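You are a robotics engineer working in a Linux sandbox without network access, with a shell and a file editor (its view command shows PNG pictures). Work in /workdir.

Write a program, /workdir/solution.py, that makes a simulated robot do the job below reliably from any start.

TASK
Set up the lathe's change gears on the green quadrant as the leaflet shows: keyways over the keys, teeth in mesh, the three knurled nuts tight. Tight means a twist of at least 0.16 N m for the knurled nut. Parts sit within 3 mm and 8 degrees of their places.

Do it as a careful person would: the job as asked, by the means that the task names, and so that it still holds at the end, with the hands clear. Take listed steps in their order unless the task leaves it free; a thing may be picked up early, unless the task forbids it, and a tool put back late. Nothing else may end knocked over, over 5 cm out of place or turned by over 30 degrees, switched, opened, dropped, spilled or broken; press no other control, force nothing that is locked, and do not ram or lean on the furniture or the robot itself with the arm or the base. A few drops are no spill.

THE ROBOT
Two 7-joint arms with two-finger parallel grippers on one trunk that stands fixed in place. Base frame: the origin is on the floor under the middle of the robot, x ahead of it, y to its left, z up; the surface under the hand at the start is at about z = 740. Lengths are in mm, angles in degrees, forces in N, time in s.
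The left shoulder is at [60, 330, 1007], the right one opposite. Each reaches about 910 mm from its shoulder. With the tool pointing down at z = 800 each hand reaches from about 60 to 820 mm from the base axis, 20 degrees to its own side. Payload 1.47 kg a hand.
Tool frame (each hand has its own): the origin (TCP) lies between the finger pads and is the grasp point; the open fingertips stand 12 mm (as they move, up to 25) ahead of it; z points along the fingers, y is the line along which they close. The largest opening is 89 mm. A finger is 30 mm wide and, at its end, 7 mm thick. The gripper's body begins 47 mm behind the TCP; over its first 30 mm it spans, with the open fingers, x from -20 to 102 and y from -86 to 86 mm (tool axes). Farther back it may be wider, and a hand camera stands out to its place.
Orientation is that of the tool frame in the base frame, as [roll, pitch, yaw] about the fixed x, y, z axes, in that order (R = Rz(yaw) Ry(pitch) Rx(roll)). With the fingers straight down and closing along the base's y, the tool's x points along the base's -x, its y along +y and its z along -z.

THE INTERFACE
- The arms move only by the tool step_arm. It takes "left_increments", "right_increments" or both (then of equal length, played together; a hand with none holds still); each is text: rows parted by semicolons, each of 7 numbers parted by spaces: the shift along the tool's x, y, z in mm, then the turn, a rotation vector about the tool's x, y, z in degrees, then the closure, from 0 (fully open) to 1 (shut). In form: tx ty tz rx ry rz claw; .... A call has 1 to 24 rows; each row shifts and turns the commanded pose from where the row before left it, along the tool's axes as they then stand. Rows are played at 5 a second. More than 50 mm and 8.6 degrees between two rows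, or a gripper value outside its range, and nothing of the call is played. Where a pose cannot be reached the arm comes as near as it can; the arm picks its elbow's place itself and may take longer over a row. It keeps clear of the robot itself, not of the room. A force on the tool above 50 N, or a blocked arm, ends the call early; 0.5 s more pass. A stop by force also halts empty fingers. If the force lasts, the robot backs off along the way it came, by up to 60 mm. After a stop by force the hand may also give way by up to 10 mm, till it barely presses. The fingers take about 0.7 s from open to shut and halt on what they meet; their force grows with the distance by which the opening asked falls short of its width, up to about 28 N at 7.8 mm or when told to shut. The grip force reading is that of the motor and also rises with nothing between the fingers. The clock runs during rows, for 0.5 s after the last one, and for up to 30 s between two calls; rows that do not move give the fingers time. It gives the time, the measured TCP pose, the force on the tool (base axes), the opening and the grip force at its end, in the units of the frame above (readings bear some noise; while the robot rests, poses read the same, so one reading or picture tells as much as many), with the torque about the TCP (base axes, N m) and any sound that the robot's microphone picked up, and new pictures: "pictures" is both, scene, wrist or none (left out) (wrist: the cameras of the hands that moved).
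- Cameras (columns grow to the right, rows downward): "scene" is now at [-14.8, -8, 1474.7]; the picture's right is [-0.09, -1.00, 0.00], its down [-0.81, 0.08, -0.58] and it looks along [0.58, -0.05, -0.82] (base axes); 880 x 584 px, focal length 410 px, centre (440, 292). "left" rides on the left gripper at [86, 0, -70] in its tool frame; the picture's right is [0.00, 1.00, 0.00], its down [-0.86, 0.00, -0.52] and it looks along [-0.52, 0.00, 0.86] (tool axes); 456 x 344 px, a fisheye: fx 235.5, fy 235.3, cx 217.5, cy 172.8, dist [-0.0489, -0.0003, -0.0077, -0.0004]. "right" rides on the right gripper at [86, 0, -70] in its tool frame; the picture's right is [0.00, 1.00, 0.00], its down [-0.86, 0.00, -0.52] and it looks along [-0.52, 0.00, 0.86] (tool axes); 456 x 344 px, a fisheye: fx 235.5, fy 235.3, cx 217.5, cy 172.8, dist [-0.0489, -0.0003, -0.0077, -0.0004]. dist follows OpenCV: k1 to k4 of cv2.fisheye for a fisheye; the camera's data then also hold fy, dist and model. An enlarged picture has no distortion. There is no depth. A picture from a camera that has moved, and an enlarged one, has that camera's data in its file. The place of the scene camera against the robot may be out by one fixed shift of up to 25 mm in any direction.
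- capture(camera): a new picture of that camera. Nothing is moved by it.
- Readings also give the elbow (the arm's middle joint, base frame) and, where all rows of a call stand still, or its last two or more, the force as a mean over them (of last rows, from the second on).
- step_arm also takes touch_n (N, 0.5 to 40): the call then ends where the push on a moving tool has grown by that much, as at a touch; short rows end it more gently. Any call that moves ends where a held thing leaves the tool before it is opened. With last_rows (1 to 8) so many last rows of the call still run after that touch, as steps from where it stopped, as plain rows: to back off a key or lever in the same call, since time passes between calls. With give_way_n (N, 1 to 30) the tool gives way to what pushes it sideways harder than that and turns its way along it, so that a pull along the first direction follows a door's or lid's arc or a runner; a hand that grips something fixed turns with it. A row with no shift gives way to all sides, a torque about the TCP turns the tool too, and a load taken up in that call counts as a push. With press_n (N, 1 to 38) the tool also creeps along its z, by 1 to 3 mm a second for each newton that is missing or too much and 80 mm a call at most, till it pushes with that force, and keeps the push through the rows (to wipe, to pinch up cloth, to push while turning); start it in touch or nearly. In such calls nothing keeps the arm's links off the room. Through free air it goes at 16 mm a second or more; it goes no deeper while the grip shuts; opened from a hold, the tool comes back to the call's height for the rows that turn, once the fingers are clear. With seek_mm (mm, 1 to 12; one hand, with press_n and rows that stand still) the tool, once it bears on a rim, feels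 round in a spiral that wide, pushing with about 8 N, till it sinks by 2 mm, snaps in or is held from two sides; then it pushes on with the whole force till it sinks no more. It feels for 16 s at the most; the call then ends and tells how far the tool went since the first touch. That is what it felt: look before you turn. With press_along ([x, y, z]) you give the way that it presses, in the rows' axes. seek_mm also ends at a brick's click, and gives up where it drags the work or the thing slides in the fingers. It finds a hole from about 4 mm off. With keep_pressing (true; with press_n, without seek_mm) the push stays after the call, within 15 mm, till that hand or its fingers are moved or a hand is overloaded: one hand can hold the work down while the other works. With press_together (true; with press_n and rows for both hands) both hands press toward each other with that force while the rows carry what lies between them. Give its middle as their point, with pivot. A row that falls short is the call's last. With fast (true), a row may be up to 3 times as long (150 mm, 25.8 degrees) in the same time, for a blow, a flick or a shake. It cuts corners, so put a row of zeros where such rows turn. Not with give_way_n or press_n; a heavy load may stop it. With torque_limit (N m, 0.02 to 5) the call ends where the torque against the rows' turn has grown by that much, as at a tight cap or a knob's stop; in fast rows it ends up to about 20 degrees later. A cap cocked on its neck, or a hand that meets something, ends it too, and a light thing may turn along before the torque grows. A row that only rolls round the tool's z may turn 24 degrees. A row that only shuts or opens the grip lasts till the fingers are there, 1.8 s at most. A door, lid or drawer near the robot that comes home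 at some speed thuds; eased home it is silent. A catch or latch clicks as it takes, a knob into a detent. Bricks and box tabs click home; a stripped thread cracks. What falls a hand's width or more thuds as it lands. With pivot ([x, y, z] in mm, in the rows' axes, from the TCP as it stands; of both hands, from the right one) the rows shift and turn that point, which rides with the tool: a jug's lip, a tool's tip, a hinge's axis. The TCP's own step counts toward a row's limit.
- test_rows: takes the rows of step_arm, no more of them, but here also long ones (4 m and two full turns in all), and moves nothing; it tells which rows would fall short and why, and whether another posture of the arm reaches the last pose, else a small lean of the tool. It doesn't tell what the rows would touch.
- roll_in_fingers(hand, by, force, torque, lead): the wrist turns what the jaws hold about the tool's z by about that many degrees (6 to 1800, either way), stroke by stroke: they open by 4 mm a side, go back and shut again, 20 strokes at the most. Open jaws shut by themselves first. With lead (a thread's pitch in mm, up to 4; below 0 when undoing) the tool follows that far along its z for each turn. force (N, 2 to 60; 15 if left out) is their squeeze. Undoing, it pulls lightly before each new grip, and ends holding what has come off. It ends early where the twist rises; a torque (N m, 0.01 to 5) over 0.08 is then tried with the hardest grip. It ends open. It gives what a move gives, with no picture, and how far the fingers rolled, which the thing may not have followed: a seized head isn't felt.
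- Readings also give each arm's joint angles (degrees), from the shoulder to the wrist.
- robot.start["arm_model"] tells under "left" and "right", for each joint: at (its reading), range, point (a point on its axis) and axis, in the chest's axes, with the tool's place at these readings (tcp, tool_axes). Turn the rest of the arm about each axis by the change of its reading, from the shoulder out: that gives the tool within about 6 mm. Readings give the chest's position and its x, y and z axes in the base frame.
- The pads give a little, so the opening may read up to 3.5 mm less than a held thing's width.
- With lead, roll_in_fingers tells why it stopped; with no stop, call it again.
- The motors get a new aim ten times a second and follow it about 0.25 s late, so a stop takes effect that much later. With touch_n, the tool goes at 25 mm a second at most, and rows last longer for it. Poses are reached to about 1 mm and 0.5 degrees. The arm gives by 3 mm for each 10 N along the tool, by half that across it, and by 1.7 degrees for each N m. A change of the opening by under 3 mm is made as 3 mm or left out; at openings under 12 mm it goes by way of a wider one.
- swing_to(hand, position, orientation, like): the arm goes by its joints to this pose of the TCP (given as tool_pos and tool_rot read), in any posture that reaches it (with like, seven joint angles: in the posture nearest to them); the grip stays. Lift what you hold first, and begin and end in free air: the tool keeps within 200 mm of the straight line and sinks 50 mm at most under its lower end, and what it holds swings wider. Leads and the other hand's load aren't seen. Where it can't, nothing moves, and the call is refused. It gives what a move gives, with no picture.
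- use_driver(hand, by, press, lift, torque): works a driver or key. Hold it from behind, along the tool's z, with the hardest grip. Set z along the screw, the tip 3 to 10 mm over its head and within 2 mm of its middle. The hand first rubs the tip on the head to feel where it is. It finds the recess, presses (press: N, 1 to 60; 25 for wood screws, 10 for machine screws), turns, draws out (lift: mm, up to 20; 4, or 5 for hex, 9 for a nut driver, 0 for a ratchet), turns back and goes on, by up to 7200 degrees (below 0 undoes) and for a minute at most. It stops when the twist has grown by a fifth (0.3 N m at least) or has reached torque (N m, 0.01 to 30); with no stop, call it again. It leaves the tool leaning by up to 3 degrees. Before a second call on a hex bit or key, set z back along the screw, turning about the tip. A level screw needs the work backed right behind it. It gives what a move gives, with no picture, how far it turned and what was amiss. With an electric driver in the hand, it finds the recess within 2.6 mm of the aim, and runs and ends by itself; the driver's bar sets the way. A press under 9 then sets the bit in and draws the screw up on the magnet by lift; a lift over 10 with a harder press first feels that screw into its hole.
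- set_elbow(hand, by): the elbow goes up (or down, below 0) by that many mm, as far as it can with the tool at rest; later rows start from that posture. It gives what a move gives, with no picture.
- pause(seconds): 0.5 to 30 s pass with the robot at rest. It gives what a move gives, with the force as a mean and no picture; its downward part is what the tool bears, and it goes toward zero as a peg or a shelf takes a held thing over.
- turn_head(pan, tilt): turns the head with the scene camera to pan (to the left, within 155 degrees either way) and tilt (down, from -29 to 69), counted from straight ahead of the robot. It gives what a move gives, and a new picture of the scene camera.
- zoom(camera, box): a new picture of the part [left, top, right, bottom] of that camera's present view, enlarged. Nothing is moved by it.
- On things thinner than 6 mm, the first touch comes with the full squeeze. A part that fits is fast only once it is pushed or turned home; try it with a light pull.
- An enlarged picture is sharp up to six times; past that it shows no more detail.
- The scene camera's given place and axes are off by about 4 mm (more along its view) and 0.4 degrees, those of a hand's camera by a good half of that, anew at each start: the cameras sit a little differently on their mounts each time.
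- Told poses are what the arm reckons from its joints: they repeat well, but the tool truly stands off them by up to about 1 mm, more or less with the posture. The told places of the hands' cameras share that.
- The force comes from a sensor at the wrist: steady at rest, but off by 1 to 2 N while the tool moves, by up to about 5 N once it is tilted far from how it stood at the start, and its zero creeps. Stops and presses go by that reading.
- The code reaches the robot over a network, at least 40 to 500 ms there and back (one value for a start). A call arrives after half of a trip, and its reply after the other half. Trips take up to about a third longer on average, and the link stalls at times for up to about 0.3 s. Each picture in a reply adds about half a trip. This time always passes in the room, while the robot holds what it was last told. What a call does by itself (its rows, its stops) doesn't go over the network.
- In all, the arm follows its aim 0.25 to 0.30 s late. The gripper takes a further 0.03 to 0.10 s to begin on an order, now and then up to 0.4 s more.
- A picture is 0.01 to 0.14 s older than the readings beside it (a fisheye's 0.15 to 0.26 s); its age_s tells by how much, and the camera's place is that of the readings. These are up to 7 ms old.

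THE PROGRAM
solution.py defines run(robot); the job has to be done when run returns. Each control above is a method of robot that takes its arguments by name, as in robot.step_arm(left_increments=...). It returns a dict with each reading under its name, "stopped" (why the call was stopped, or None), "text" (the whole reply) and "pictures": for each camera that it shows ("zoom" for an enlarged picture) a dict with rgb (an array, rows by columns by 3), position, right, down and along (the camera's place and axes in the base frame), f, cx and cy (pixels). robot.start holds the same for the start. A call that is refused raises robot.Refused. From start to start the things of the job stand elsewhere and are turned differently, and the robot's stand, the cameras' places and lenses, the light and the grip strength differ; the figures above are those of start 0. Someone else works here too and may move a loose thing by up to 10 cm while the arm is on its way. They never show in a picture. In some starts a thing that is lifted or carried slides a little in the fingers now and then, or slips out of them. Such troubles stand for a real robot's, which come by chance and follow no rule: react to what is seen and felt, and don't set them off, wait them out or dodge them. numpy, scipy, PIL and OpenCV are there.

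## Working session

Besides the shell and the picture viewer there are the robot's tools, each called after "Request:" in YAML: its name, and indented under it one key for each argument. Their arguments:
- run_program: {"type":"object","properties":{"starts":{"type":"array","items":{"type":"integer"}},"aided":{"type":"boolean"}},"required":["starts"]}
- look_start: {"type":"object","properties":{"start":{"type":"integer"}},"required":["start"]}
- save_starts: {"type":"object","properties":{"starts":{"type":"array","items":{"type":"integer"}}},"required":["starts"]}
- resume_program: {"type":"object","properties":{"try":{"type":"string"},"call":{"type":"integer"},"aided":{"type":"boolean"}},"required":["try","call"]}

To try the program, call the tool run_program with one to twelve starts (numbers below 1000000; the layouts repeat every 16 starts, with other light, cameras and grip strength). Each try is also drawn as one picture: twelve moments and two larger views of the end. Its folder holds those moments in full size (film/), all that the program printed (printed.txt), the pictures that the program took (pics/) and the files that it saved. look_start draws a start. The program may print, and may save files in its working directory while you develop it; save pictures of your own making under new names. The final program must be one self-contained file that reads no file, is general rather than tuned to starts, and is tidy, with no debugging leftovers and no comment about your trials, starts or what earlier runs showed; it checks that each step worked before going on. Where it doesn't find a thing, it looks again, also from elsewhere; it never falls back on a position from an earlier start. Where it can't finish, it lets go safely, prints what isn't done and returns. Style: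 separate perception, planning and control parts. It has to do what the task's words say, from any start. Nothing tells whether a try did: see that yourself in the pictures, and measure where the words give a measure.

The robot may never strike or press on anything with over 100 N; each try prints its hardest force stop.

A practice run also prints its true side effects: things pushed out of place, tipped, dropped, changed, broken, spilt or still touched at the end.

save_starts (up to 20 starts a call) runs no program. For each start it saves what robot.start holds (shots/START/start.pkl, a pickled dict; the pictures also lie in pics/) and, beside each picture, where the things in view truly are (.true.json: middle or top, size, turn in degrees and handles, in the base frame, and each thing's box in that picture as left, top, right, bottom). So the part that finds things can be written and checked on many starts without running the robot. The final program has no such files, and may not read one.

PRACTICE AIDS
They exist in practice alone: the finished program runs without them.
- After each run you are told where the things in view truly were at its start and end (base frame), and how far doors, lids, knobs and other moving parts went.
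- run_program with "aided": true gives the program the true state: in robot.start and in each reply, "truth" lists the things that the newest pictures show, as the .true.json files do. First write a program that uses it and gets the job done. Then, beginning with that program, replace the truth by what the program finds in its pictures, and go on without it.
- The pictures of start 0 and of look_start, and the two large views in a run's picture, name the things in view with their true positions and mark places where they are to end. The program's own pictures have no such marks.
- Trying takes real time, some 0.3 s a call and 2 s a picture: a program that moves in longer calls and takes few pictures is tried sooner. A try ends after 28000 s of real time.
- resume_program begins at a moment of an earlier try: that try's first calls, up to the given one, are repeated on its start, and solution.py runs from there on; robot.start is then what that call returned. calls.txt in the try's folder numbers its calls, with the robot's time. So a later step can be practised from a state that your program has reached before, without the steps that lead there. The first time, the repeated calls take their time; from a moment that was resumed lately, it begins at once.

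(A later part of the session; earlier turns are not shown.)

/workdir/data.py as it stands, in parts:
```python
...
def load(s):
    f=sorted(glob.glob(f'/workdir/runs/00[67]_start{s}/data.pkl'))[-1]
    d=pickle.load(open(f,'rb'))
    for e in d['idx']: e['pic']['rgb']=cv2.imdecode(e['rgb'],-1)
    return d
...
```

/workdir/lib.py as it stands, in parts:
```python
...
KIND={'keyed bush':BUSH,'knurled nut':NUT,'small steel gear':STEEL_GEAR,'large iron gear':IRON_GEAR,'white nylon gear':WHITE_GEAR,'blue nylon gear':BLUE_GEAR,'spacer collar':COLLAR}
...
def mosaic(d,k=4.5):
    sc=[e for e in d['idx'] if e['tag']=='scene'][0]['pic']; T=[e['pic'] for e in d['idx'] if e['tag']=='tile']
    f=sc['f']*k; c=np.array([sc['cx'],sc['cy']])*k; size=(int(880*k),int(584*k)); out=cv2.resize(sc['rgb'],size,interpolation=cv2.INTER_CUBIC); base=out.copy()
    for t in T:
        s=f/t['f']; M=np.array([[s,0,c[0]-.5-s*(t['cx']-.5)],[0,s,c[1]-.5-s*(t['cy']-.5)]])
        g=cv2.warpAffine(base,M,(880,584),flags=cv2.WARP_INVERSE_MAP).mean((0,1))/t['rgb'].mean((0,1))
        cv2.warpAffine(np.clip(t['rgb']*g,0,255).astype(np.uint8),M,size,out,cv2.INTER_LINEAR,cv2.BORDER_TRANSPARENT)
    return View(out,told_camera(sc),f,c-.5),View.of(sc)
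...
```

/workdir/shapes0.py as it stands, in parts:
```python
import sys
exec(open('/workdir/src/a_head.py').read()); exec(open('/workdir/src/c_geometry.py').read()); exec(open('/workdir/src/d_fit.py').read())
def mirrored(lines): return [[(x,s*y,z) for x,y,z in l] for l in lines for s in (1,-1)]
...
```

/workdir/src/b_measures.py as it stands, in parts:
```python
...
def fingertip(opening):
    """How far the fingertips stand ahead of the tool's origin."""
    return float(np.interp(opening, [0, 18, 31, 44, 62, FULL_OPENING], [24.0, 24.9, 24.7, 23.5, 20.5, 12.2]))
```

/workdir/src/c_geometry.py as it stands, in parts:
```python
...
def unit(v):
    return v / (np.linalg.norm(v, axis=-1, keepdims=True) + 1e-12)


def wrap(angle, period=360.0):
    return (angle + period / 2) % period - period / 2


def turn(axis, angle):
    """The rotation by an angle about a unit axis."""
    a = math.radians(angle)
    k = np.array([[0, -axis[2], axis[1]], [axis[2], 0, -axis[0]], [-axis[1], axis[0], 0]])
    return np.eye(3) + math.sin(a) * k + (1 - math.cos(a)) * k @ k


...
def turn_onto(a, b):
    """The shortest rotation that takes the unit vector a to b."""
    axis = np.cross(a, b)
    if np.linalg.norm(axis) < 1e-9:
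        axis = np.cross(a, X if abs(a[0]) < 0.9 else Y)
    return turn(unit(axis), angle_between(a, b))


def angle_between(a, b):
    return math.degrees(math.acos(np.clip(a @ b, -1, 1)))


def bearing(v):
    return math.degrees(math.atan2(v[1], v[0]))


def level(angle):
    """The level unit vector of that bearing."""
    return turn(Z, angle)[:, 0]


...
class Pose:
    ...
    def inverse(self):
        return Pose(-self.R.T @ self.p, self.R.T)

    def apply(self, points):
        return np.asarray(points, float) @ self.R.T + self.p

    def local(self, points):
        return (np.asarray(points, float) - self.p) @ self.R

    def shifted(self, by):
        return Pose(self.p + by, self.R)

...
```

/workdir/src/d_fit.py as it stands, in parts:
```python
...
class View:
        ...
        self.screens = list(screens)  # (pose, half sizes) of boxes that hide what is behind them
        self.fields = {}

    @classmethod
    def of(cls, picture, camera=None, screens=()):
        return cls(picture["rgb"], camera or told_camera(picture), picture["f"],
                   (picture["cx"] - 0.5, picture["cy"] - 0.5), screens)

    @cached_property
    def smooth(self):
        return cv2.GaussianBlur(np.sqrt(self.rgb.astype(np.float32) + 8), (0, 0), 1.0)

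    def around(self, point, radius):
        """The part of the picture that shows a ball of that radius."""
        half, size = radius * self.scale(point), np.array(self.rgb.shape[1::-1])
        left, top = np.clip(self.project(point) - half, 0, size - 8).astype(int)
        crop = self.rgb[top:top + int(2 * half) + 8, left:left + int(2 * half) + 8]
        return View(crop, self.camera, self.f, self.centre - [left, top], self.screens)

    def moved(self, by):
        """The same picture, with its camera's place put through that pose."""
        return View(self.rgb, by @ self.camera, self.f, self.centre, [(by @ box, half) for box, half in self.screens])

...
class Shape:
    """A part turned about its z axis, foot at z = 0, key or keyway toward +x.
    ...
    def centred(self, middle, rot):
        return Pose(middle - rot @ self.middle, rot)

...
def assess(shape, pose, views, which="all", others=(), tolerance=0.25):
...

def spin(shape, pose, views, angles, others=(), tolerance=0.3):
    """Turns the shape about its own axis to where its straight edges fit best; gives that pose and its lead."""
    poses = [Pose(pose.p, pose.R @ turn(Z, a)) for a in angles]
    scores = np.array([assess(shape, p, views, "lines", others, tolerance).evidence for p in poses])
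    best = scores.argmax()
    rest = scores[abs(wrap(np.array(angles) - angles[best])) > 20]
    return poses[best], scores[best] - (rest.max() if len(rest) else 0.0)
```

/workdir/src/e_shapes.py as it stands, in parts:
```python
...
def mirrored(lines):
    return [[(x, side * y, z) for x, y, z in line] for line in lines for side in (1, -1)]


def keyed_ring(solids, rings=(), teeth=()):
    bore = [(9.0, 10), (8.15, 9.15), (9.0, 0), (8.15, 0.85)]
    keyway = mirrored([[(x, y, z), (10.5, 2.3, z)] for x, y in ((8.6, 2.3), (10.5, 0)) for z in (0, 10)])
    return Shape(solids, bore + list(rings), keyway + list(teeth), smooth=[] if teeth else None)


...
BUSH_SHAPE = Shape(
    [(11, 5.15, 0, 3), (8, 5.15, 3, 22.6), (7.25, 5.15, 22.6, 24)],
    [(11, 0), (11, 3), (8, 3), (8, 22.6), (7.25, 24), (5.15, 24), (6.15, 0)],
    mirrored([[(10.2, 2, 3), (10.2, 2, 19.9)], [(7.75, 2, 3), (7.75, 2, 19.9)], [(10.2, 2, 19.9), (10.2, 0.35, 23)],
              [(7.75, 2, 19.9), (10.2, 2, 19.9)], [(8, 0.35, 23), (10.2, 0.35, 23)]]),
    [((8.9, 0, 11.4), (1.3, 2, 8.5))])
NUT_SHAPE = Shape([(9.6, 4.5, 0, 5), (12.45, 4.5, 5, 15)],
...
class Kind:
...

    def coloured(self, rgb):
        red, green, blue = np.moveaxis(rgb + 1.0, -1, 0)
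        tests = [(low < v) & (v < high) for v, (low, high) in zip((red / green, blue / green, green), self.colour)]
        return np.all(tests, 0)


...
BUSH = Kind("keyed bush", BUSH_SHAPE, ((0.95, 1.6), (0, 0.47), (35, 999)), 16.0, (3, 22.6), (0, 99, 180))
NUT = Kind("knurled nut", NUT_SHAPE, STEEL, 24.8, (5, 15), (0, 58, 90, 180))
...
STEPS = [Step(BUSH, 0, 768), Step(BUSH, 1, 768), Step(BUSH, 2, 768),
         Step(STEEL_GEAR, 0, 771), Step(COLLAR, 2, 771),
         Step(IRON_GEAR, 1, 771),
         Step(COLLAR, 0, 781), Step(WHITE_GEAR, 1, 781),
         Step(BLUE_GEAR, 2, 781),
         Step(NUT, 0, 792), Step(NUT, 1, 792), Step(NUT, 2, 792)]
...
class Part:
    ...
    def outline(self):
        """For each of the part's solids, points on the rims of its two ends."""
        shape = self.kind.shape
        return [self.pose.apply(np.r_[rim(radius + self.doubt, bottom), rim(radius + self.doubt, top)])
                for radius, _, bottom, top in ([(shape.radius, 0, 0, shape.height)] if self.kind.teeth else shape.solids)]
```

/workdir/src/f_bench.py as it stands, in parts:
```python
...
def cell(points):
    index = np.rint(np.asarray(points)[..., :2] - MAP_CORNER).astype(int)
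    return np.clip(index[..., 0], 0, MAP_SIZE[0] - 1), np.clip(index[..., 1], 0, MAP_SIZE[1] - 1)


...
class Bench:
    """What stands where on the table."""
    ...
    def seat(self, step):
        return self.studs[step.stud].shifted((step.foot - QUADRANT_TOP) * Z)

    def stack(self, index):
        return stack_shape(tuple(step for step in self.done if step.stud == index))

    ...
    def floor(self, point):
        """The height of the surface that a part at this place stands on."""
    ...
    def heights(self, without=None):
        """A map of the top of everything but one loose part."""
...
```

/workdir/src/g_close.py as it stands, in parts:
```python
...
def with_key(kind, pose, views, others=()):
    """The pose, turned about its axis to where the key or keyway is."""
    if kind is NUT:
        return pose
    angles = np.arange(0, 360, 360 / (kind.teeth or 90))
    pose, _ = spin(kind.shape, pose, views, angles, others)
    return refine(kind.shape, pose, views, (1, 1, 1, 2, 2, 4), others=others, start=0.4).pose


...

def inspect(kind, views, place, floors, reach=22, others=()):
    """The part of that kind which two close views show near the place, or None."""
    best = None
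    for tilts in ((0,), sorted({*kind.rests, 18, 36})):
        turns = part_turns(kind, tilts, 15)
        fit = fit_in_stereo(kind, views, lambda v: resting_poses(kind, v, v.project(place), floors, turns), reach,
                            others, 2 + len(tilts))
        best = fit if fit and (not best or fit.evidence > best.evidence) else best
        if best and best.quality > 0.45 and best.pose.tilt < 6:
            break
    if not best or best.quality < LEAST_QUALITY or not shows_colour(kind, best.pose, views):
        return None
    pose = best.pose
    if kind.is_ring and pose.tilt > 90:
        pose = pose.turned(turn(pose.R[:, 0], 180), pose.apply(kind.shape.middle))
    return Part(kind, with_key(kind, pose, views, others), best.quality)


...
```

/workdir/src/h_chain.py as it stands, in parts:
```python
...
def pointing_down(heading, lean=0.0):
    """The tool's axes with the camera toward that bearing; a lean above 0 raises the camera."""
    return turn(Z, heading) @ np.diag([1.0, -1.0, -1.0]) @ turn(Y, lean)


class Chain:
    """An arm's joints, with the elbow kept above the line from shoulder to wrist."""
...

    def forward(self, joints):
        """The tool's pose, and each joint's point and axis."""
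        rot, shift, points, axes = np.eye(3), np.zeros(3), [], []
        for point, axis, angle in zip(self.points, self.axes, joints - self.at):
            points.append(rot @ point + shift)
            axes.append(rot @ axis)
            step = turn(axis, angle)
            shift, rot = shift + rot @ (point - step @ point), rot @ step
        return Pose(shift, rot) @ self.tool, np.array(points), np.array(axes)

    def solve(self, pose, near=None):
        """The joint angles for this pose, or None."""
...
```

```bash
cd /workdir; python3 - <<'E'
def sub(f,a,b):
    s=open(f).read(); assert s.count(a)==1,(f,a,s.count(a)); open(f,'w').write(s.replace(a,b))
s=open('src/d_fit.py').read(); open('src/d_fit.py','w').write(s[:s.index('\n\ndef spin(')])
f='src/e_shapes.py'
sub(f,'''    keyway = mirrored([[(x, y, z), (10.5, 2.3, z)] for x, y in ((8.6, 2.3), (10.5, 0)) for z in (0, 10)])
    return Shape(solids, bore + list(rings), keyway + list(teeth)''','''    return Shape(solids, bore + list(rings), KEYWAY + list(teeth)''')
sub(f,'''def keyed_ring(''','''KEYWAY = mirrored([[(x, y, z), (10.5, 2.3, z)] for x, y in ((8.6, 2.3), (10.5, 0)) for z in (0, 10)])
KEY_TOP = mirrored([[(10.2, 2, 19.9), (10.2, 0.35, 23)], [(7.75, 2, 19.9), (10.2, 2, 19.9)],
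                    [(8, 0.35, 23), (10.2, 0.35, 23)]])


def keyed_ring(''')
sub(f,'''    mirrored([[(10.2, 2, 3), (10.2, 2, 19.9)], [(7.75, 2, 3), (7.75, 2, 19.9)], [(10.2, 2, 19.9), (10.2, 0.35, 23)],
              [(7.75, 2, 19.9), (10.2, 2, 19.9)], [(8, 0.35, 23), (10.2, 0.35, 23)]]),
''','''    KEY_TOP + mirrored([[(x, 2, 3), (x, 2, 19.9)] for x in (7.75, 10.2)]),
''')
sub(f,'''    def coloured(self''','''    @cached_property
    def key(self):
        """The part's shape with only the edges that tell where its key or keyway is."""
        return Shape(self.shape.solids, [], KEYWAY if self.is_ring else KEY_TOP, self.shape.blocks, [])

    def coloured(self''')
sub('src/g_close.py','''    angles = np.arange(0, 360, 360 / (kind.teeth or 90))
    pose, _ = spin(kind.shape, pose, views, angles, others)
''','''    poses = [Pose(pose.p, pose.R @ turn(Z, angle)) for angle in np.arange(0, 360, 360 / (kind.teeth or 120))]
    pose = max(poses, key=lambda p: assess(kind.key, p, views, others=others, tolerance=0.3).quality)
''')
sub('src/g_close.py','reach=22','reach=26')
f='src/h_chain.py'
open(f,'a').write('''
    def allows(self, joints):
        """Whether the joints are clear of their stops, of the stretched elbow and of the straight wrist."""
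        return (joints is not None and np.all(abs(joints - self.range.mean(1)) < np.ptp(self.range, axis=1) / 2 - 5)
                and joints[3] > 33 and joints[5] > 15 and abs(joints[4]) < 110)

    def reaches(self, pose):
        return self.allows(self.solve(pose))

    def follow(self, poses, joints):
        """The joint angles at the end of a path, or None where the arm can't keep to it."""
        for pose in poses:
            joints = self.solve(pose, joints)
            if not self.allows(joints):
                return None
        return joints
''')
E
cat > src/i_room.py <<'E'


# ======================================================================================================
# Planning: the room that a hand takes, and its routes
# ======================================================================================================

def box_points(step, x, y, z):
    """Points on a box's two x faces and on its face toward the fingertips, and the same mirrored in y."""
    ticks = [np.linspace(low, high, math.ceil((high - low) / step) + 1) for low, high in (x, y, z)]
    points = np.stack(np.meshgrid(*ticks), -1).reshape(-1, 3)
    points = points[np.isin(points[:, 0], x) | (points[:, 2] == z[1])]
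    return np.r_[points, points * [1, -1, 1]]


@lru_cache(None)
def hand_points(narrow, wide):
    """Points on what the hand sweeps between two openings: on its fingers, and on the rest of it."""
    tip, inner, outer = fingertip(narrow), narrow / 2, wide / 2
    fingers = [box_points(2.5, (-FINGER_HALF_WIDTH, FINGER_HALF_WIDTH), (inner, outer + 7), (tip - 40, tip)),
               box_points(2.5, (-9, 9), (inner + 7, outer + 14.5), (tip - 45, tip - 8.5))]
    body = [((-14, 14), (inner, outer + 17), (-50, tip - 42)), ((-7, 7), (outer + 17, outer + 43), (-80, tip - 55)),
            ((-21, 21), (0, 53), (-70, -47)), ((-30, 30), (0, 54), (-115, -70)), ((-40, 40), (0, 55), (-240, -115)),
            ((70, 105), (0, 14), (-105, -63)), ((-58, -32), (0, 16), (-124, -82))]
    return np.concatenate(fingers), np.concatenate([box_points(11, *box) for box in body])


class Room:
    """The free space over a map of heights."""

    def __init__(self, heights):
        self.maps = {0: heights}

    def rise(self, points, margin):
        """How far the points have to rise to be over everything within the margin of them."""
        if margin not in self.maps:
            disc = cv2.getStructuringElement(cv2.MORPH_ELLIPSE, (2 * margin + 1,) * 2)
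            self.maps[margin] = cv2.dilate(self.maps[0], disc)
        return float((self.maps[margin][cell(points)] - points[:, 2]).max())

    def fits(self, pose, hand, margin):
        """Whether the hand has room at that pose, and so on its way straight down to it."""
        fingers, body = hand
        return self.rise(pose.apply(fingers), margin) < -1.4 and self.rise(pose.apply(body), 8) < -4

    def travel_height(self, pose, points, margin=12):
        """The lowest height of the tool at which those points of it pass over everything, seen or not."""
        points = pose.apply(points)
        return pose.p[2] + max(self.rise(points, margin), BOARD_TOP + BUSH_SHAPE.height - points[:, 2].min()) + 9


def carried_points(opening, held=None):
    fingers, body = hand_points(round(opening), round(opening))
    return np.concatenate([fingers[::5], body] + (held.outline() if held else []))


def blend(a, b, swing):
    """Poses from a to b, over which the heading changes by swing."""
    count = math.ceil(max(np.linalg.norm((b.p - a.p)[:2]) / 28, (abs(swing) + angle_between(a.axis, b.axis)) / 7.5, 1))
    return [Pose(a.p + s * (b.p - a.p),
                 turn_onto(-Z, unit(a.axis + s * (b.axis - a.axis))) @ pointing_down(a.heading + s * swing))
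            for s in np.arange(1, count + 1) / count]


def plan_route(chain, joints, room, start, goal, points):
    """Poses that lead up from the start, over to the goal and down to it; None if there are none."""
    swing = wrap(goal.heading - start.heading)
    end = chain.solve(goal)
    if end is not None and abs(joints[6] - swing - end[6]) > 180:
        swing -= math.copysign(360, swing)
    routes = []
    for back in (0, 70, 140, 210):
        near = min(start.p[0], goal.p[0]) + 40 - back if back else math.inf
        first, last = (pose.shifted(min(0, near - pose.p[0]) * X) for pose in (start, goal))
        path = [start] + blend(start, first, 0) + blend(first, last, swing) + blend(last, goal, 0)
        height = max(room.travel_height(pose, points) for pose in path)
        path = [start] + [pose.shifted(max(0, height - pose.p[2]) * Z) for pose in path] + [goal]
        routes.append((height + 0.3 * back, path))
    return next((path for _, path in sorted(routes, key=lambda r: r[0]) if chain.follow(path, joints) is not None), None)


def plan_looks(chain, room, point, spots, heading=180.0, margin=12):
    """Poses with the same axes from which the camera sees the point; spots: the point's places in the tool's frame."""
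    points = carried_points(FULL_OPENING)
    options = itertools.product(range(-180, 180, 20), (0, -12, -24, 15, 30, 45, 58), (0, -30), (0, 30, 60))
    for swing, lean, nearer, higher in sorted(options, key=lambda o: abs(o[0]) / 4 + abs(o[1]) - o[2] / 4 + o[3] / 2):
        rot = pointing_down(heading + swing, lean)
        poses = [Pose(point - rot @ (np.array(spot) + [nearer, 0, higher]), rot) for spot in spots]
        if all(room.travel_height(pose, points, margin) <= pose.p[2] for pose in poses) and all(map(chain.reaches, poses)):
            return poses
    return None
E
cat > src/j_grasp.py <<'E'


# ======================================================================================================
# Planning: grasps, and where they lead
# ======================================================================================================

FITS = ((4.5, 4, 0), (3.5, 2, 7), (2.5, 1, 15))  # the fingers' gap at each side, their margin, and the cost of so little
LEANS = range(-30, 67, 3)
ENTRY_FOOT = {BUSH: 768.0, NUT: 798.0}           # how far down the fingers bring a part
RING_ENTRY_FOOT = 787.0
FIRST_TURN = 110.0                               # how far a nut is turned before the fingers first let go of it


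@dataclass
class Grasp:
    pose: Pose    # of the tool
    held: Part    # in the tool's frame
    gap: float
    margin: int

    @property
    def opening(self):
        return self.held.kind.width + 2 * self.gap

    @property
    def hand(self):
        return hand_points(self.held.kind.width, self.opening)


def holds(part, rot, across, deep):
    """The ways of holding the part with these tool axes: each with its cost, for those that the pads take well."""
    kind, shape = part.kind, part.kind.shape
    in_tool, tip = rot.T @ part.pose.R, fingertip(kind.width)
    line = np.outer(np.arange(kind.band[0] + 0.25, kind.band[1], 0.5) - shape.height / 2, in_tool[:, 2])
    proud = (shape.points[shape.round | part.upright] - shape.middle) @ in_tool.T
    proud = proud[abs(proud[:, 1]) > kind.width / 2 - 0.3] if kind is BUSH else proud[:0]
    proud = proud[abs(shape.local_radius(proud @ in_tool)) > kind.width / 2 + 0.1] if len(proud) else proud
    for x, depth in itertools.product(across, deep):
        middle = np.array([x, 0, tip - depth])
        on_pad = (abs(line[:, 0] + x) < FINGER_HALF_WIDTH - 2) & (line[:, 2] < depth - 1.5)
        fouled = (abs(proud[:, 0] + x) < FINGER_HALF_WIDTH + 1.5) & (proud[:, 2] < depth + 1.5)
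        contact = 0.5 * on_pad.sum()
        if contact >= 5 and not fouled.any():
            yield 1.5 * max(0, 13 - contact) + 0.7 * abs(x) + 0.1 * depth, Part(kind, shape.centred(middle, in_tool))


def grasp_of(part, rot, held, gap, margin):
    return Grasp(Pose(part.middle - rot @ held.middle, rot), held, gap, margin)


def straightened(part):
    """An upright part with the error in its tilt taken out."""
    if not part.upright:
        return part
    return Part(part.kind, part.kind.shape.centred(part.middle, turn(Z, part.pose.heading)))


def plan_mount(chain, room, part, seat):
    """A grasp of an upright part that can bring it to the seat, and the seat's pose for it; None if there is none."""
    part, kind, options = straightened(part), part.kind, []
    for swing in range(0, 360, 10):
        rot = pointing_down(part.pose.heading + swing if kind is not NUT else swing)
        facing = abs(wrap(swing)) / 12 if kind is BUSH else abs(wrap(swing + 90, 180)) / 12 if kind.is_ring else 0
        if chain.reaches(Pose(part.middle + 25 * Z, rot)):
            options += [(cost + facing + extra, rot, held, gap, margin) for gap, margin, extra in FITS
                        for cost, held in holds(part, rot, (0, -2, 2, -4, 4, -6, 6), np.arange(1, 7.1, 1.0))]
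    entries = {}
    for _, *option in sorted(options, key=lambda o: o[0]):
        grasp = grasp_of(part, *option)
        if room.fits(grasp.pose, grasp.hand, grasp.margin):
            key = round(grasp.pose.heading)
            entries[key] = entries.get(key) or entry_seats(chain, grasp.held, seat) + [None]
            for entry in entries[key][:-1]:
                if room.fits(entry @ grasp.held.pose.inverse(), grasp.hand, min(grasp.margin, 2)):
                    return grasp, entry
    return None


def entry_seats(chain, held, seat):
    """The poses that the held part may take at the seat, of those that the arm reaches."""
    def tool(pose):
        return pose @ held.pose.inverse()

    if held.kind is not NUT:
        return [seat] if all(chain.reaches(pose) for pose in (tool(seat), sight_pose(tool(seat), held))) else []
    seats = [Pose(seat.p, pointing_down(heading) @ held.pose.R) for heading in (180, 150, 120, 90, 270, 300, 330, 0, 60)]
    return [s for s in seats if chain.reaches(sight_pose(tool(s), held)) and chain.reaches(tool(s))
            and chain.solve(tool(s))[6] + FIRST_TURN < 165]


def sight_pose(tool, held):
    """A pose beside and over the studs from which the camera sees the stud past the held part."""
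    return tool.shifted(-45 * level(tool.heading) + (STUD_TOP + 14 - (tool @ held.pose).p[2]) * Z)


def turn_cost(part, tilt, staged):
    """The cost of letting the part go at that tilt; None where that gains nothing."""
    if tilt < 24:
        return 0.8 * tilt if not (part.upright and staged) else None
    if part.pose.tilt > 135 and 70 < tilt < 106:
        return 100 + abs(tilt - 88)
    return 200 if abs(tilt - part.pose.tilt) < 2 and not staged else None


def plan_shift(chain, room, part, spots, staged):
    """A grasp, and a pose that sets the part down at a free spot, as nearly upright as can be; None if there is none."""
    part, options = straightened(part), []
    toward = bearing(part.pose.axis)
    headings = range(0, 360, 15) if part.upright or part.pose.tilt > 174 else (toward, toward + 180)
    across, deep = ((0, -3, 3, -6, 6, -9, 9), range(1, 12, 2)) if len(headings) > 2 else (range(-16, 17, 2), range(-3, 14))
    for heading, lean in itertools.product(headings, LEANS[::2] if len(headings) > 2 else LEANS):
        rot = pointing_down(heading, lean)
        if not chain.reaches(Pose(part.middle - 17 * rot[:, 2], rot)):
            continue
        ways = list(holds(part, rot, across, deep))
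        for cost, held, end in put_downs(part, rot, ways, staged):
            options += [(cost + abs(lean) / 6 + extra, rot, held, gap, margin, end) for gap, margin, extra in FITS]
    for _, *option, end in sorted(options, key=lambda o: o[0]):
        grasp = grasp_of(part, *option)
        if room.fits(grasp.pose, grasp.hand, grasp.margin):
            put = plan_put_down(chain, room, grasp, spots, end)
            if put:
                return grasp, put
    return None


@lru_cache(None)
def hand_depth(width, lean):
    """How far the leaning hand reaches below its origin, with the margins that it needs."""
    fingers, body = (-(points @ pointing_down(0, lean)[2]).min() for points in hand_points(width, width + 9))
    return max(fingers + 1.5, body + 4.5)


def release_height(held, lean):
    """The tool's height at which the held part is let go over the table, and how far the part then falls."""
    rot = pointing_down(0, lean)
    touching = held.kind.shape.depth(rot @ held.pose.R) - rot[2] @ held.middle
    height = max(touching, hand_depth(held.kind.width, lean))
    return TABLE + height, height - touching


def put_downs(part, rot, ways, staged):
    """For each way of holding the part, the best lean at which to set it down, with the cost of both."""
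    axis = rot.T @ part.pose.axis
    leans = [(turn_cost(part, angle_between(pointing_down(0, lean) @ axis, Z), staged), lean) for lean in LEANS]
    leans = sorted((cost, lean) for cost, lean in leans if cost is not None)[:1 if part.upright else 9]
    for cost, held in ways:
        falls = [(extra, release_height(held, lean)[1], lean) for extra, lean in leans]
        ends = [(extra + 4 * fall + abs(lean) / 10, lean) for extra, fall, lean in falls if fall < 2.5]
        if ends:
            yield cost + min(ends)[0], held, min(ends)[1]


def plan_put_down(chain, room, grasp, spots, lean):
    """The tool's pose that sets the held part down at the first free spot that it can reach with that lean."""
    height = release_height(grasp.held, lean)[0]
    for spot, swing in itertools.product(spots, sorted(range(-180, 180, 20), key=abs)):
        rot = pointing_down(grasp.pose.heading + swing, lean)
        pose = Pose(np.r_[(spot - rot @ grasp.held.middle)[:2], height], rot)
        wrist = pose.p - Chain.WRIST * pose.axis
        own_side = (wrist[1] - spot[1]) * chain.points[0][1] > -40 * abs(chain.points[0][1])
        if own_side and wrist[0] > 200 and room.fits(pose, grasp.hand, 4) and chain.reaches(pose):
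            return pose
    return None


def free_spots(bench, room, near):
    """Free places on the table in front of the board, the nearest first."""
    spots = [np.array([bench.board.p[0] - back, y, TABLE]) for back in (195, 240, 285) for y in range(-140, 141, 70)]
    spots = [spot for spot in spots if bench.table[cell(rim(60, 0, spot))].all() and room.rise(spot[None], 60) < 1]
    return sorted(spots, key=lambda spot: np.linalg.norm(spot - near))


def wanted_heading(bench, step):
    """Where the part's key has to point: as the leaflet draws it, and in mesh with the gear beside it."""
    drawn = [bench.board.heading + angle for angle in DRAWN_KEYS]
    mate = next((s for s in bench.done if s.kind.teeth and s.foot == step.foot and s.stud == step.stud - 1), None)
    if not (mate and step.kind.teeth):
        return drawn[step.stud]
    off = wrap(bench.studs[mate.stud].heading - drawn[mate.stud])
    return drawn[step.stud] - wrap(off, 360 / mate.kind.teeth) * mate.kind.teeth / step.kind.teeth
E
python3 - <<'E'
f='/workdir/src/j_grasp.py'
s=open(f).read()
a=s.index('    proud = (shape.points'); b=s.index('    for x, depth in itertools')
s=s[:a]+'''    wider = np.linalg.norm(shape.points[:, :2], axis=1) > kind.width / 2 + 1
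    proud = (shape.points[wider & (shape.round | part.upright)] - shape.middle) @ in_tool.T
    proud = proud[abs(proud[:, 1]) > kind.width / 2 - 0.3]
'''+s[b:]
open(f,'w').write(s)
E
cat > t16.py <<'E'
exec(open('lib.py').read())
import json
def truth_part(t):
    k=KIND[t['name']]; tilt=t.get('tilt',0)
    R=turn(Z,t['yaw']-90) if tilt<4 or tilt>176 and 0 else turn(Z,t['yaw']-90)@turn(Y,tilt)
    return Part(k,k.shape.centred(np.array(t['centre'],float),R))
def bench_of(s):
    T=json.load(open(sorted(glob.glob(f'shots/{s}/pics/*scene.true.json'))[0])); T=T if isinstance(T,list) else T.get('things',T)
    q=[t for t in T if t['name']=='gear quadrant'][0]['centre']; B=Bench(Pose(np.array([q[0]+25,q[1],754.]),turn(Z,180)))
    B.loose=[truth_part(t) for t in T if t['name'] in KIND]
    for p in B.loose:
        if p.pose.tilt<4: p.pose.p[2]=B.floor(p.pose.p)
    l=[t for t in T if 'leaflet' in t['name']][0]; L=Pose(np.array(l['centre'],float),turn(Z,l['yaw']+90)).local(np.dstack([MAP_CELLS,np.zeros(MAP_SIZE)]))
    B.leaflet=((abs(L[...,1])<230)*np.clip(2.1*(L[...,0]+68),0,270)).astype(np.float32)
    B.clutter=np.clip(1.3*(112-np.linalg.norm(MAP_CELLS-(B.board.p[:2]+[-31,-402]),axis=-1)),0,135).astype(np.float32)
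    st=pickle.load(open(f'shots/{s}/start.pkl','rb')); return B,{h:Chain(st,h) for h in('left','right')}
if __name__=='__main__':
  for s in eval(sys.argv[1]):
    B,C=bench_of(s); out=[]; t0=time.time()
    for step in STEPS:
        part=[p for p in B.loose if p.kind is step.kind][0]; staged=False; txt=step.kind.name[:2]
        for it in range(5):
            room=Room(B.heights(part)); seat=Pose(np.r_[B.studs[step.stud].p[:2],ENTRY_FOOT.get(step.kind,RING_ENTRY_FOOT)],turn(Z,wanted_heading(B,step)))
            dist=lambda h,p:np.linalg.norm((p-C[h].points[0])[:2])
            both=[h for h in C if max(dist(h,part.middle),dist(h,seat.p))<705]
            h=min(both,key=lambda h:max(dist(h,part.middle),dist(h,seat.p))) if both else min(C,key=lambda h:dist(h,part.middle))
            looks=plan_looks(C[h],Room(B.heights()),part.middle,[(30,-60,80),(30,60,80)])
            if not looks: txt+=' NOLOOK'
            elif looks[0].tilt<179: txt+=' L%d/%d'%(looks[0].heading,180-looks[0].tilt)
            m=plan_mount(C[h],room,part,seat) if part.upright else None
            if m:
                g,e=m; txt+=' %s%d'%(h[0],round(g.pose.heading))+(' x%d'%g.held.middle[0] if g.held.middle[0].round() else '')+(' m%d'%g.margin if g.margin<4 else '')
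                goal=sight_pose(e@g.held.pose.inverse(),g.held)
            else:
                m=plan_shift(C[h],room,part,free_spots(B,room,part.middle),staged)
                if not m: txt+=' FAIL'; break
                g,goal=m; new=g.held.moved(goal); lean=lambda p:round(math.degrees(math.asin(p.R[2,0])))
                txt+=' [%s%d/%d m%d>%d/%d t%d]'%(h[0],round(g.pose.heading),lean(g.pose),g.margin,round(goal.heading),lean(goal),new.pose.tilt)
            if looks and not plan_route(C[h],C[h].solve(looks[1]),Room(B.heights()),looks[1],g.pose,carried_points(g.opening)): txt+=' NOWAY1'
            if not plan_route(C[h],C[h].solve(g.pose),room,g.pose,goal,carried_points(g.opening,g.held)): txt+=' NOWAY2'
            if '[' not in txt[-34:] or not txt.rstrip(' NOWAY12').endswith(']'): break
            rest=min(step.kind.rests,key=lambda r:abs(r-new.pose.tilt)); R=turn(Z,bearing(new.pose.axis))@turn(Y,rest) if rest else turn(Z,new.pose.heading)
            part.pose=step.kind.shape.centred(np.r_[new.middle[:2],740+step.kind.shape.depth(R)],R); staged=True
        B.loose.remove(part); B.done.append(step); B.studs[step.stud]=Pose(B.studs[step.stud].p,seat.R); out.append(txt)
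    print(s,'%.0fs'%(time.time()-t0),'|'.join(out),flush=True)
E
python3 t16.py 'range(0,16,2)' > /tmp/a.txt 2>&1 & python3 t16.py 'range(1,16,2)' > /tmp/b.txt 2>&1; wait; cat /tmp/a.txt /tmp/b.txt
```

```text
0 3s ke l35 x2 NOWAY1 NOWAY2|ke l178 x-6 m2|ke r-20|16 r-90|co l-90|27 l-90|co r-90|20 l-90|24 r-90|kn r0|kn r0|kn r90 x6 m2
Traceback (most recent call last):
  File "/workdir/t16.py", line 19, in <module>
    B,C=bench_of(s); out=[]; t0=time.time()
        ~~~~~~~~^^^
  File "/workdir/t16.py", line 13, in bench_of
    l=[t for t in T if 'leaflet' in t['name']][0]; L=Pose(np.array(l['centre'],float),turn(Z,l['yaw']+90)).local(np.dstack([MAP_CELLS,np.zeros(MAP_SIZE)]))
      ~~~~~~~~~~~~~~~~~~~~~~~~~~~~~~~~~~~~~~~~^^^
IndexError: list index out of range
1 3s ke r88|ke r107|ke r6|16 r-90|co r-90|27 l-90|co r-90|20 r-90|24 r-90|kn r0|kn r100|kn r0
Traceback (most recent call last):
  File "/workdir/t16.py", line 19, in <module>
    B,C=bench_of(s); out=[]; t0=time.time()
        ~~~~~~~~^^^
  File "/workdir/t16.py", line 13, in bench_of
    l=[t for t in T if 'leaflet' in t['name']][0]; L=Pose(np.array(l['centre'],float),turn(Z,l['yaw']+90)).local(np.dstack([MAP_CELLS,np.zeros(MAP_SIZE)]))
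      ~~~~~~~~~~~~~~~~~~~~~~~~~~~~~~~~~~~~~~~~^^^
IndexError: list index out of range
```

```bash
cd /workdir; python3 - <<'E'
s=open('t16.py').read()
s=s.replace("l=[t for t in T if 'leaflet' in t['name']][0];","l=([t for t in T if 'leaflet' in t['name']]+[dict(centre=[q[0]+25+205,q[1],873],yaw=-90)])[0];")
open('t16.py','w').write(s)
E
cat > t17.py <<'E'
__name__='x'; exec(open('t16.py').read())
B,C=bench_of(0); part=B.loose[0]; room=Room(B.heights(part)); seat=Pose(np.r_[B.studs[0].p[:2],768],turn(Z,180)); c=C['left']
g,e=plan_mount(c,room,part,seat); print(part.pose.heading,g.pose.p,g.pose.heading,c.solve(g.pose)); goal=sight_pose(e@g.held.pose.inverse(),g.held); print(goal.p,goal.heading,c.solve(goal))
for y in (330,280,228,150,0): print(c.solve(Pose(np.array([438,y,800.]),pointing_down(35))))
E
python3 t17.py
```

```text
45.0 [436.36 226.85 772.8 ] 35.0 [ 15.31   7.56   0.   145.65  -0.01  26.79  50.32]
[586.29  15.04 846.8 ] 170.0 [  30.89   34.46    0.     89.15   -0.01   56.39 -159.11]
[ -0.02   0.98   0.   147.65  -0.01  31.37  34.99]
[  7.52   1.51   0.   146.99  -0.01  31.5   42.53]
[ 15.08   3.15   0.   144.91  -0.01  31.93  50.09]
[ 25.45   7.4    0.   139.3   -0.01  33.29  60.46]
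[ 41.11  20.05   0.   120.92  -0.01  39.03  76.12]
```

```bash
cd /workdir; python3 - <<'E'
def sub(f,a,b):
    s=open(f).read(); assert s.count(a)==1,(f,a,s.count(a)); open(f,'w').write(s.replace(a,b))
sub('src/h_chain.py','''
    def forward(self''','''        self.roll = math.copysign(1, self.axes[6] @ self.tool.axis)  # the last joint's sense about the tool's z

    def forward(self''')
sub('src/i_room.py','abs(joints[6] - swing - end[6])','abs(joints[6] - chain.roll * swing - end[6])')
sub('src/j_grasp.py','chain.solve(tool(s))[6] + FIRST_TURN','chain.roll * chain.solve(tool(s))[6] + FIRST_TURN')
sub('src/j_grasp.py','range(-140, 141, 70)','(-105, -35, 35, 105)')
E
python3 t16.py 'range(0,16,2)' > /tmp/a.txt 2>&1 & python3 t16.py 'range(1,16,2)' > /tmp/b.txt 2>&1; wait; cat /tmp/a.txt /tmp/b.txt
```

```text
0 3s ke l35 x2|ke l178 x-6 m2|ke r-20|16 r-90|co l-90|27 l-90|co r-90|20 l-90|24 r-90|kn r0|kn r0|kn r90 x6 m2
2 4s ke L180/12 FAIL|ke r61|ke r-110|16 r-90|co L180/12 l-90|27 l-90|co r-90|20 l-90|24 r-90|kn l0|kn r0|kn r0
4 3s ke l178 x-4|ke l138|ke r-13|16 r-90|co L180/12 l-90|27 l-90|co r-90|20 l-90|24 r-90|kn r0|kn r140|kn r0
6 3s ke l139|ke l2 x2|ke r-19|16 r-90|co L180/12 l-90|27 l-90|co r-90|20 l-90|24 r-90|kn r90 x6|kn r0 x4|kn r0
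8 7s ke [r7/-9 m4>87/66 t23] r87|ke r14|ke L180/12 [l105/0 m4>105/0 t0] r82|16 r-90|co r-90|27 l-90|co r-90|20 r-90|24 r-90|kn r20|kn r50|kn r0
10 3s ke r-176|ke l-176|ke r-85 m2|16 r-90|co r-90|27 l-90|co r-90|20 l-90|24 r-90|kn r80|kn r0|kn r20
12 9s ke r41 x6 m1|ke r-74|ke r-12 x2|16 r-90|co L180/12 [r0/6 m4>0/6 t0] r-90|27 l-90|co L180/12 r-90|20 L180/12 l-90|24 r-90|kn r0 x6 m2|kn L180/12 [r-175/-12 m2>-175/-12 t90] NOWAY2 [r5/-18 m4>85/66 t6] r0|kn r20
14 12s ke r-156|ke L180/12 [r30/6 m4>30/6 t0] r59|ke r4|16 r-90|co r-90|27 l-90|co r-90|20 r-90|24 r-90|kn [r1/0 m4>1/0 t90] [r1/-21 m4>81/66 t2] r0|kn r0|kn L160/12 [r173/-3 m2>173/-3 t90] [r-7/-21 m4>93/66 t3] r0
1 3s ke r88|ke r107|ke r6|16 r-90|co r-90|27 l-90|co r-90|20 r-90|24 r-90|kn r0|kn r100|kn r0
3 6s ke l-18|ke l-21 x6 m2|ke r-19|16 r-90|co L180/12 l-90|27 l-90|co r-90|20 l-90|24 r-60 x-6|kn L180/12 [r-178/0 m4>-178/0 t90] [l2/-21 m4>-98/66 t2] l0|kn r0|kn r0
5 6s ke l-49|ke [r-45/66 m1>175/66 t0] r137|ke r11|16 r-70|co L180/12 l-90|27 l-90|co r-90|20 l-90|24 r-90|kn l0|kn r0|kn L180/12 r50
7 7s ke l14|ke r-72|ke [l-152/0 m4>-152/0 t98] [r28/-15 m4>108/66 t17] r108|16 r-90|co l-90|27 l-90|co r-90|20 l-90|24 r-90|kn FAIL|kn r0|kn r0
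9 8s ke r119|ke [r-172/-12 m4>108/66 t20] r108|ke L160/24 FAIL|16 r-90|co r-90|27 l-90|co r-90|20 r-90|24 r-90|kn r0|kn r100|kn FAIL
11 3s ke l-107|ke r-167|ke r28|16 r-90|co r-90|27 l-90|co r-90|20 r-90|24 r-90|kn r0|kn r0 x2|kn r0
13 9s ke l150|ke r-101|ke [r-10/66 m4>-30/-30 t3] r150|16 r-90|co L180/12 [l0/6 m4>0/6 t0] r-90|27 l-90|co L180/12 r-90 NOWAY1 NOWAY2|20 l-90|24 r-90|kn r0|kn L180/12 [r10/27 m4>70/66 t19] NOWAY2 r0|kn r100
15 9s ke l-116|ke r160|ke L180/12 FAIL|16 r-90|co L180/12 l-90|27 l-90|co r-90|20 l-90|24 r-90|kn l0|kn [r0/0 m4>0/0 t180] FAIL|kn r0
```

```bash
cd /workdir; python3 - <<'E'
def sub(f,a,b):
    s=open(f).read(); assert s.count(a)==1,(f,a,s.count(a)); open(f,'w').write(s.replace(a,b))
sub('src/i_room.py','''        height = max(room.travel_height(pose, points) for pose in path)
        path = [start] + [pose.shifted(max(0, height - pose.p[2]) * Z) for pose in path] + [goal]
        routes.append((height + 0.3 * back, path))
''','''        needed = ndimage.maximum_filter1d([room.travel_height(pose, points) for pose in path], 5)
        heights = np.minimum(np.maximum.accumulate(needed), np.maximum.accumulate(needed[::-1])[::-1])
        path = [start] + [pose.shifted(max(0, z - pose.p[2]) * Z) for pose, z in zip(path, heights)] + [goal]
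        routes.append((heights.max() + 0.3 * back, path))
''')
sub('src/h_chain.py','''    def reaches(self, pose):
        return self.allows(self.solve(pose))
''','''    def reaches(self, pose, lift=0.0):
        """Whether the arm reaches the pose, and can lift the tool from there by so much."""
        joints = self.solve(pose)
        return self.allows(joints) and self.allows(self.solve(pose.shifted(lift * Z), joints))
''')
f='src/j_grasp.py'
s=open(f).read()
a=s.index('@dataclass\nclass Grasp'); b=s.index('def entry_seats')
s=s[:a].replace('FIRST_TURN = 110.0 ','FLANGE_WIDTH, FLANGE_BAND, FLANGE_COST = 22.0, (0, 3), 40\nLIFT = 75.0                                      # the reach that an arm needs over a grasp\nFIRST_TURN = 110.0 ')+'''@dataclass
class Grasp:
    pose: Pose    # of the tool
    held: Part    # in the tool's frame
    width: float  # of what the pads take
    gap: float
    margin: int

    @classmethod
    def of(cls, part, rot, middle, *fit):
        """The grasp with these tool axes that has the part's middle at that place of the tool."""
        held = Part(part.kind, part.kind.shape.centred(middle, rot.T @ part.pose.R))
        return cls(Pose(part.middle - rot @ middle, rot), held, *fit)

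    @property
    def opening(self):
        return self.width + 2 * self.gap

    @property
    def hand(self):
        return hand_points(self.width, self.opening)


def holds(part, rot, across, deep, width, band):
    """Of these places of the part's middle between the fingers, those where the pads take the band; and their costs."""
    shape, in_tool = part.kind.shape, rot.T @ part.pose.R
    line = np.outer(np.arange(band[0] + 0.25, band[1], 0.5) - shape.height / 2, in_tool[:, 2])
    wider = np.linalg.norm(shape.points[:, :2], axis=1) > width / 2 + 1
    proud = (shape.points[wider & (shape.round | part.upright)] - shape.middle) @ in_tool.T
    proud = proud[abs(proud[:, 1]) > width / 2 - 0.3]
    x, depth = (v.reshape(-1, 1) for v in np.meshgrid(across, deep))
    contact = 0.5 * ((abs(line[:, 0] + x) < FINGER_HALF_WIDTH - 2) & (line[:, 2] < depth - 1.5)).sum(1)
    fouled = ((abs(proud[:, 0] + x) < FINGER_HALF_WIDTH + 1.5) & (proud[:, 2] < depth + 1.5)).any(1)
    good = (contact >= min(5, band[1] - band[0])) & ~fouled
    middle = line.mean(0)
    costs = 1.5 * np.maximum(13 - contact, 0) + 0.7 * abs(x[:, 0] + middle[0]) + 0.1 * depth[:, 0]
    costs += 2 * np.maximum(middle[2] + 4 - depth[:, 0], 0) * (len(line) < 10)
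    return np.c_[x, 0 * x, fingertip(width) - depth][good], costs[good]


def straightened(part):
    """An upright part with the error in its tilt taken out."""
    if not part.upright:
        return part
    return Part(part.kind, part.kind.shape.centred(part.middle, turn(Z, part.pose.heading)))


def plan_mount(chain, room, part, seat, across=(0, -2, 2, -4, 4, -6, 6)):
    """A grasp of an upright part that can bring it to the seat, and the seat's pose for it; None if there is none."""
    part, kind, options = straightened(part), part.kind, []
    for swing in range(0, 360, 10):
        rot = pointing_down(part.pose.heading + swing if kind is not NUT else swing)
        facing = abs(wrap(swing)) / 12 if kind is BUSH else abs(wrap(swing + 90, 180)) / 12 if kind.is_ring else 0
        if chain.reaches(Pose(part.middle + 20 * Z, rot), LIFT):
            middles, costs = holds(part, rot, across, np.arange(-4, 7.1, 1.0), kind.width, kind.band)
            options += [(cost + facing + extra, rot, middle, kind.width, gap, margin)
                        for middle, cost in zip(middles, costs) for gap, margin, extra in FITS]
    refused = set()
    for _, *option in sorted(options, key=lambda o: o[0]):
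        grasp = Grasp.of(part, *option)
        if round(grasp.pose.heading) not in refused and room.fits(grasp.pose, grasp.hand, grasp.margin):
            entries = entry_seats(chain, grasp.held, seat)
            for entry in entries:
                if room.fits(entry @ grasp.held.pose.inverse(), grasp.hand, min(grasp.margin, 2)):
                    return grasp, entry
            refused |= set() if entries else {round(grasp.pose.heading)}
    return None


'''+s[b:]
a=s.index('def turn_cost'); b=s.index('def plan_put_down')
s=s[:a]+'''def turn_cost(part, tilt, staged):
    """The cost of letting the part go at that tilt; None where that gains nothing."""
    if tilt < 24:
        return 0.8 * tilt if not (part.upright and staged) else None
    if part.pose.tilt > 135 and 70 < tilt < 106:
        return 100 + abs(tilt - 88)
    return 200 if abs(tilt - part.pose.tilt) < 2 and not staged else None


@lru_cache(None)
def hand_depth(width, lean):
    """How far the leaning hand reaches below its origin, with the margins that it needs."""
    fingers, body = (-(points @ pointing_down(0, lean)[2]).min() for points in hand_points(width, width + 9))
    return max(fingers + 1.5, body + 4.5)


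def release_heights(shape, in_tool, middles, width, lean):
    """The tool's heights at which a part so held is let go over the table, and how far it then falls."""
    rot = pointing_down(0, lean)
    touching = shape.depth(rot @ in_tool) - middles @ rot[2]
    heights = np.maximum(touching, hand_depth(width, lean))
    return TABLE + heights, heights - touching


def shift_options(part, rot, width, band, staged):
    """The ways of holding the part with these tool axes, each with its cost and the best lean to set it down at."""
    in_tool = rot.T @ part.pose.R
    across, deep = (range(-12, 13, 3), range(-4, 12, 2)) if part.upright else (range(-20, 21, 2), range(-4, 16))
    middles, costs = holds(part, rot, across, deep, width, band)
    ends = np.full((len(LEANS), len(middles)), np.inf)
    for row, lean in zip(ends, LEANS):
        cost = turn_cost(part, angle_between(pointing_down(0, lean) @ in_tool[:, 2], Z), staged)
        if cost is not None and (width == part.kind.width or cost >= 100):
            falls = release_heights(part.kind.shape, in_tool, middles, width, lean)[1]
            row[falls < 2.5] = (costs + cost + 4 * falls + lean_cost(lean))[falls < 2.5]
    return [(column.min(), middle, LEANS[column.argmin()]) for middle, column in zip(middles, ends.T)
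            if column.min() < np.inf]


def lean_cost(lean):
    return abs(lean) / 8 + max(0, lean - 57, -24 - lean)


def plan_shift(chain, room, part, spots, staged):
    """A grasp, and a pose that sets the part down at a free spot, as nearly upright as can be; None if there is none."""
    part, options, toward = straightened(part), [], bearing(part.pose.axis)
    grips = [(part.kind.width, part.kind.band, 0)] + [(FLANGE_WIDTH, FLANGE_BAND, FLANGE_COST)] * (part.kind is BUSH)
    if abs(part.pose.tilt - 90) > 84:
        turns = itertools.product(range(0, 360, 15), LEANS[::2] if part.upright else LEANS)
    else:
        turns = itertools.product((toward, toward + 180), LEANS)
    for heading, lean in turns:
        rot = pointing_down(heading, lean)
        if chain.reaches(Pose(part.middle - 17 * rot[:, 2], rot), LIFT):
            options += [(cost + lean_cost(lean) + grip_cost + extra, end, rot, middle, width, gap, margin)
                        for width, band, grip_cost in grips
                        for cost, middle, end in shift_options(part, rot, width, band, staged)
                        for gap, margin, extra in FITS]
    for _, end, *option in sorted(options, key=lambda o: o[0]):
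        grasp = Grasp.of(part, *option)
        put = room.fits(grasp.pose, grasp.hand, grasp.margin) and plan_put_down(chain, room, grasp, spots, end)
        if put:
            return grasp, put
    return None


'''+s[b:]
s=s.replace('''    height = release_height(grasp.held, lean)[0]
''','''    held = grasp.held
    height = release_heights(held.kind.shape, held.pose.R, held.middle, grasp.width, lean)[0]
''').replace('(spot - rot @ grasp.held.middle)','(spot - rot @ held.middle)').replace('room.fits(pose, grasp.hand, 4) and chain.reaches(pose):','room.fits(pose, grasp.hand, 4) and chain.reaches(pose, LIFT):')
s=s.replace('''def wanted_heading''','''def choose_side(chains, place, stud):
    """The arm that reaches both the place and the stud with the tool straight down; else the one nearer to the place."""
    def distance(side, point):
        return np.linalg.norm((point - chains[side].points[0])[:2])

    def reaches(side, point):
        away = bearing(point - chains[side].points[0])
        return chains[side].reaches(Pose(point + 20 * Z, pointing_down(away)), LIFT)

    both = [side for side in chains if reaches(side, place) and reaches(side, stud)]
    return min(both or chains, key=lambda side: max(distance(side, place), distance(side, stud) if both else 0))


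def wanted_heading''')
open(f,'w').write(s)
s=open('t16.py').read()
a=s.index("            dist=lambda"); b=s.index("            looks=")
s=s[:a]+"            h=choose_side(C,part.middle,seat.p)\n"+s[b:]
s=s.replace("    B.loose=[truth_part(t) for t in T if t['name'] in KIND]","    for t in T:\n        if 4<t.get('tilt',0)<176 and t['name'] in KIND and (level(t['yaw']-90)[0]>0)!=((t['centre'][0]>q[0])!=FLIP): t['yaw']+=180\n    B.loose=[truth_part(t) for t in T if t['name'] in KIND]").replace("import json","import json; FLIP=len(sys.argv)>2")
s=s.replace("txt+=' [%s%d/%d m%d>","txt+=' [%s%d/%d w%d m%d>").replace("lean(g.pose),g.margin","lean(g.pose),g.width,g.margin").replace("if '[' not in txt[-34:] or not txt","if not txt")
s=s.replace("out.append(txt)","out+=[txt] if len(txt)>9 else []")
open('t16.py','w').write(s)
E
python3 t16.py 'range(0,16,2)' > /tmp/a.txt 2>&1 & python3 t16.py 'range(1,16,2)' > /tmp/b.txt 2>&1; wait; cat /tmp/a.txt /tmp/b.txt
```

```text
0 3s kn r90 x6 m2
2 5s ke L180/12 [l-14/24 w22 m1>6/24 t98] NOWAY2 [l-174/57 w16 m4>-174/-24 t18] l6|co L180/12 l-90
4 3s ke l178 x-4|co L180/12 l-90
6 3s co L180/12 l-90
8 7s ke [r-173/-9 w16 m4>87/66 t22] NOWAY2 r87|ke L180/12 [l105/0 w16 m4>105/0 t0] r82
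10 3s ke r-85 m2
12 9s ke r-12 x2|co L180/12 [r0/6 w25 m4>0/6 t0] r-90|co L180/12 r-90|20 L180/12 l-90|kn r0 x6 m2|kn L180/12 [r-175/-15 w24 m2>165/-15 t90] [r-15/-21 w24 m4>85/57 t12] r0
14 9s ke L180/12 [r30/6 w16 m4>30/6 t0] r59|kn [r-179/-12 w24 m4>141/57 t20] r0|kn L160/12 [r173/-3 w24 m2>173/-3 t90] [r-7/-21 w24 m4>73/57 t12] r0
1 3s 
3 5s co L180/12 l-90|24 r-60 x-6|kn L180/12 [r-178/0 w24 m4>-178/0 t90] [l2/-21 w24 m4>-98/57 t11] l0
5 3s co L180/12 l-90|kn L180/12 r50
7 6s ke [l-152/6 w16 m4>-152/6 t98] [r28/-15 w16 m4>108/60 t23] r108
9 18s ke [r-172/-12 w16 m4>148/63 t23] r148|ke L160/24 [r170/-21 w22 m2>170/-21 t99] [r170/57 w16 m4>170/-24 t17] r-20|kn [r-135/-3 w24 m2>-135/-3 t179] [r75/57 w24 m4>15/-21 t102] [r-165/-6 w24 m4>115/63 t21] NOWAY2 r0
11 3s 
13 11s ke [r-10/57 w16 m4>-10/-24 t17] r170|co L180/12 [l0/6 w25 m4>0/6 t0] r-90|co L180/12 [r0/6 w25 m4>0/6 t0] l-90|kn L180/12 [r10/24 w24 m2>70/60 t22] r0
15 16s ke L180/12 [l172/-21 w22 m2>-168/-21 t98] [r12/-15 w16 m4>92/63 t21] r92|co L180/12 l-90|kn [r0/0 w24 m4>0/0 t180] [r105/57 w24 m4>165/-21 t102] NOWAY2 [r-15/-21 w24 m4>85/57 t12] r0
```

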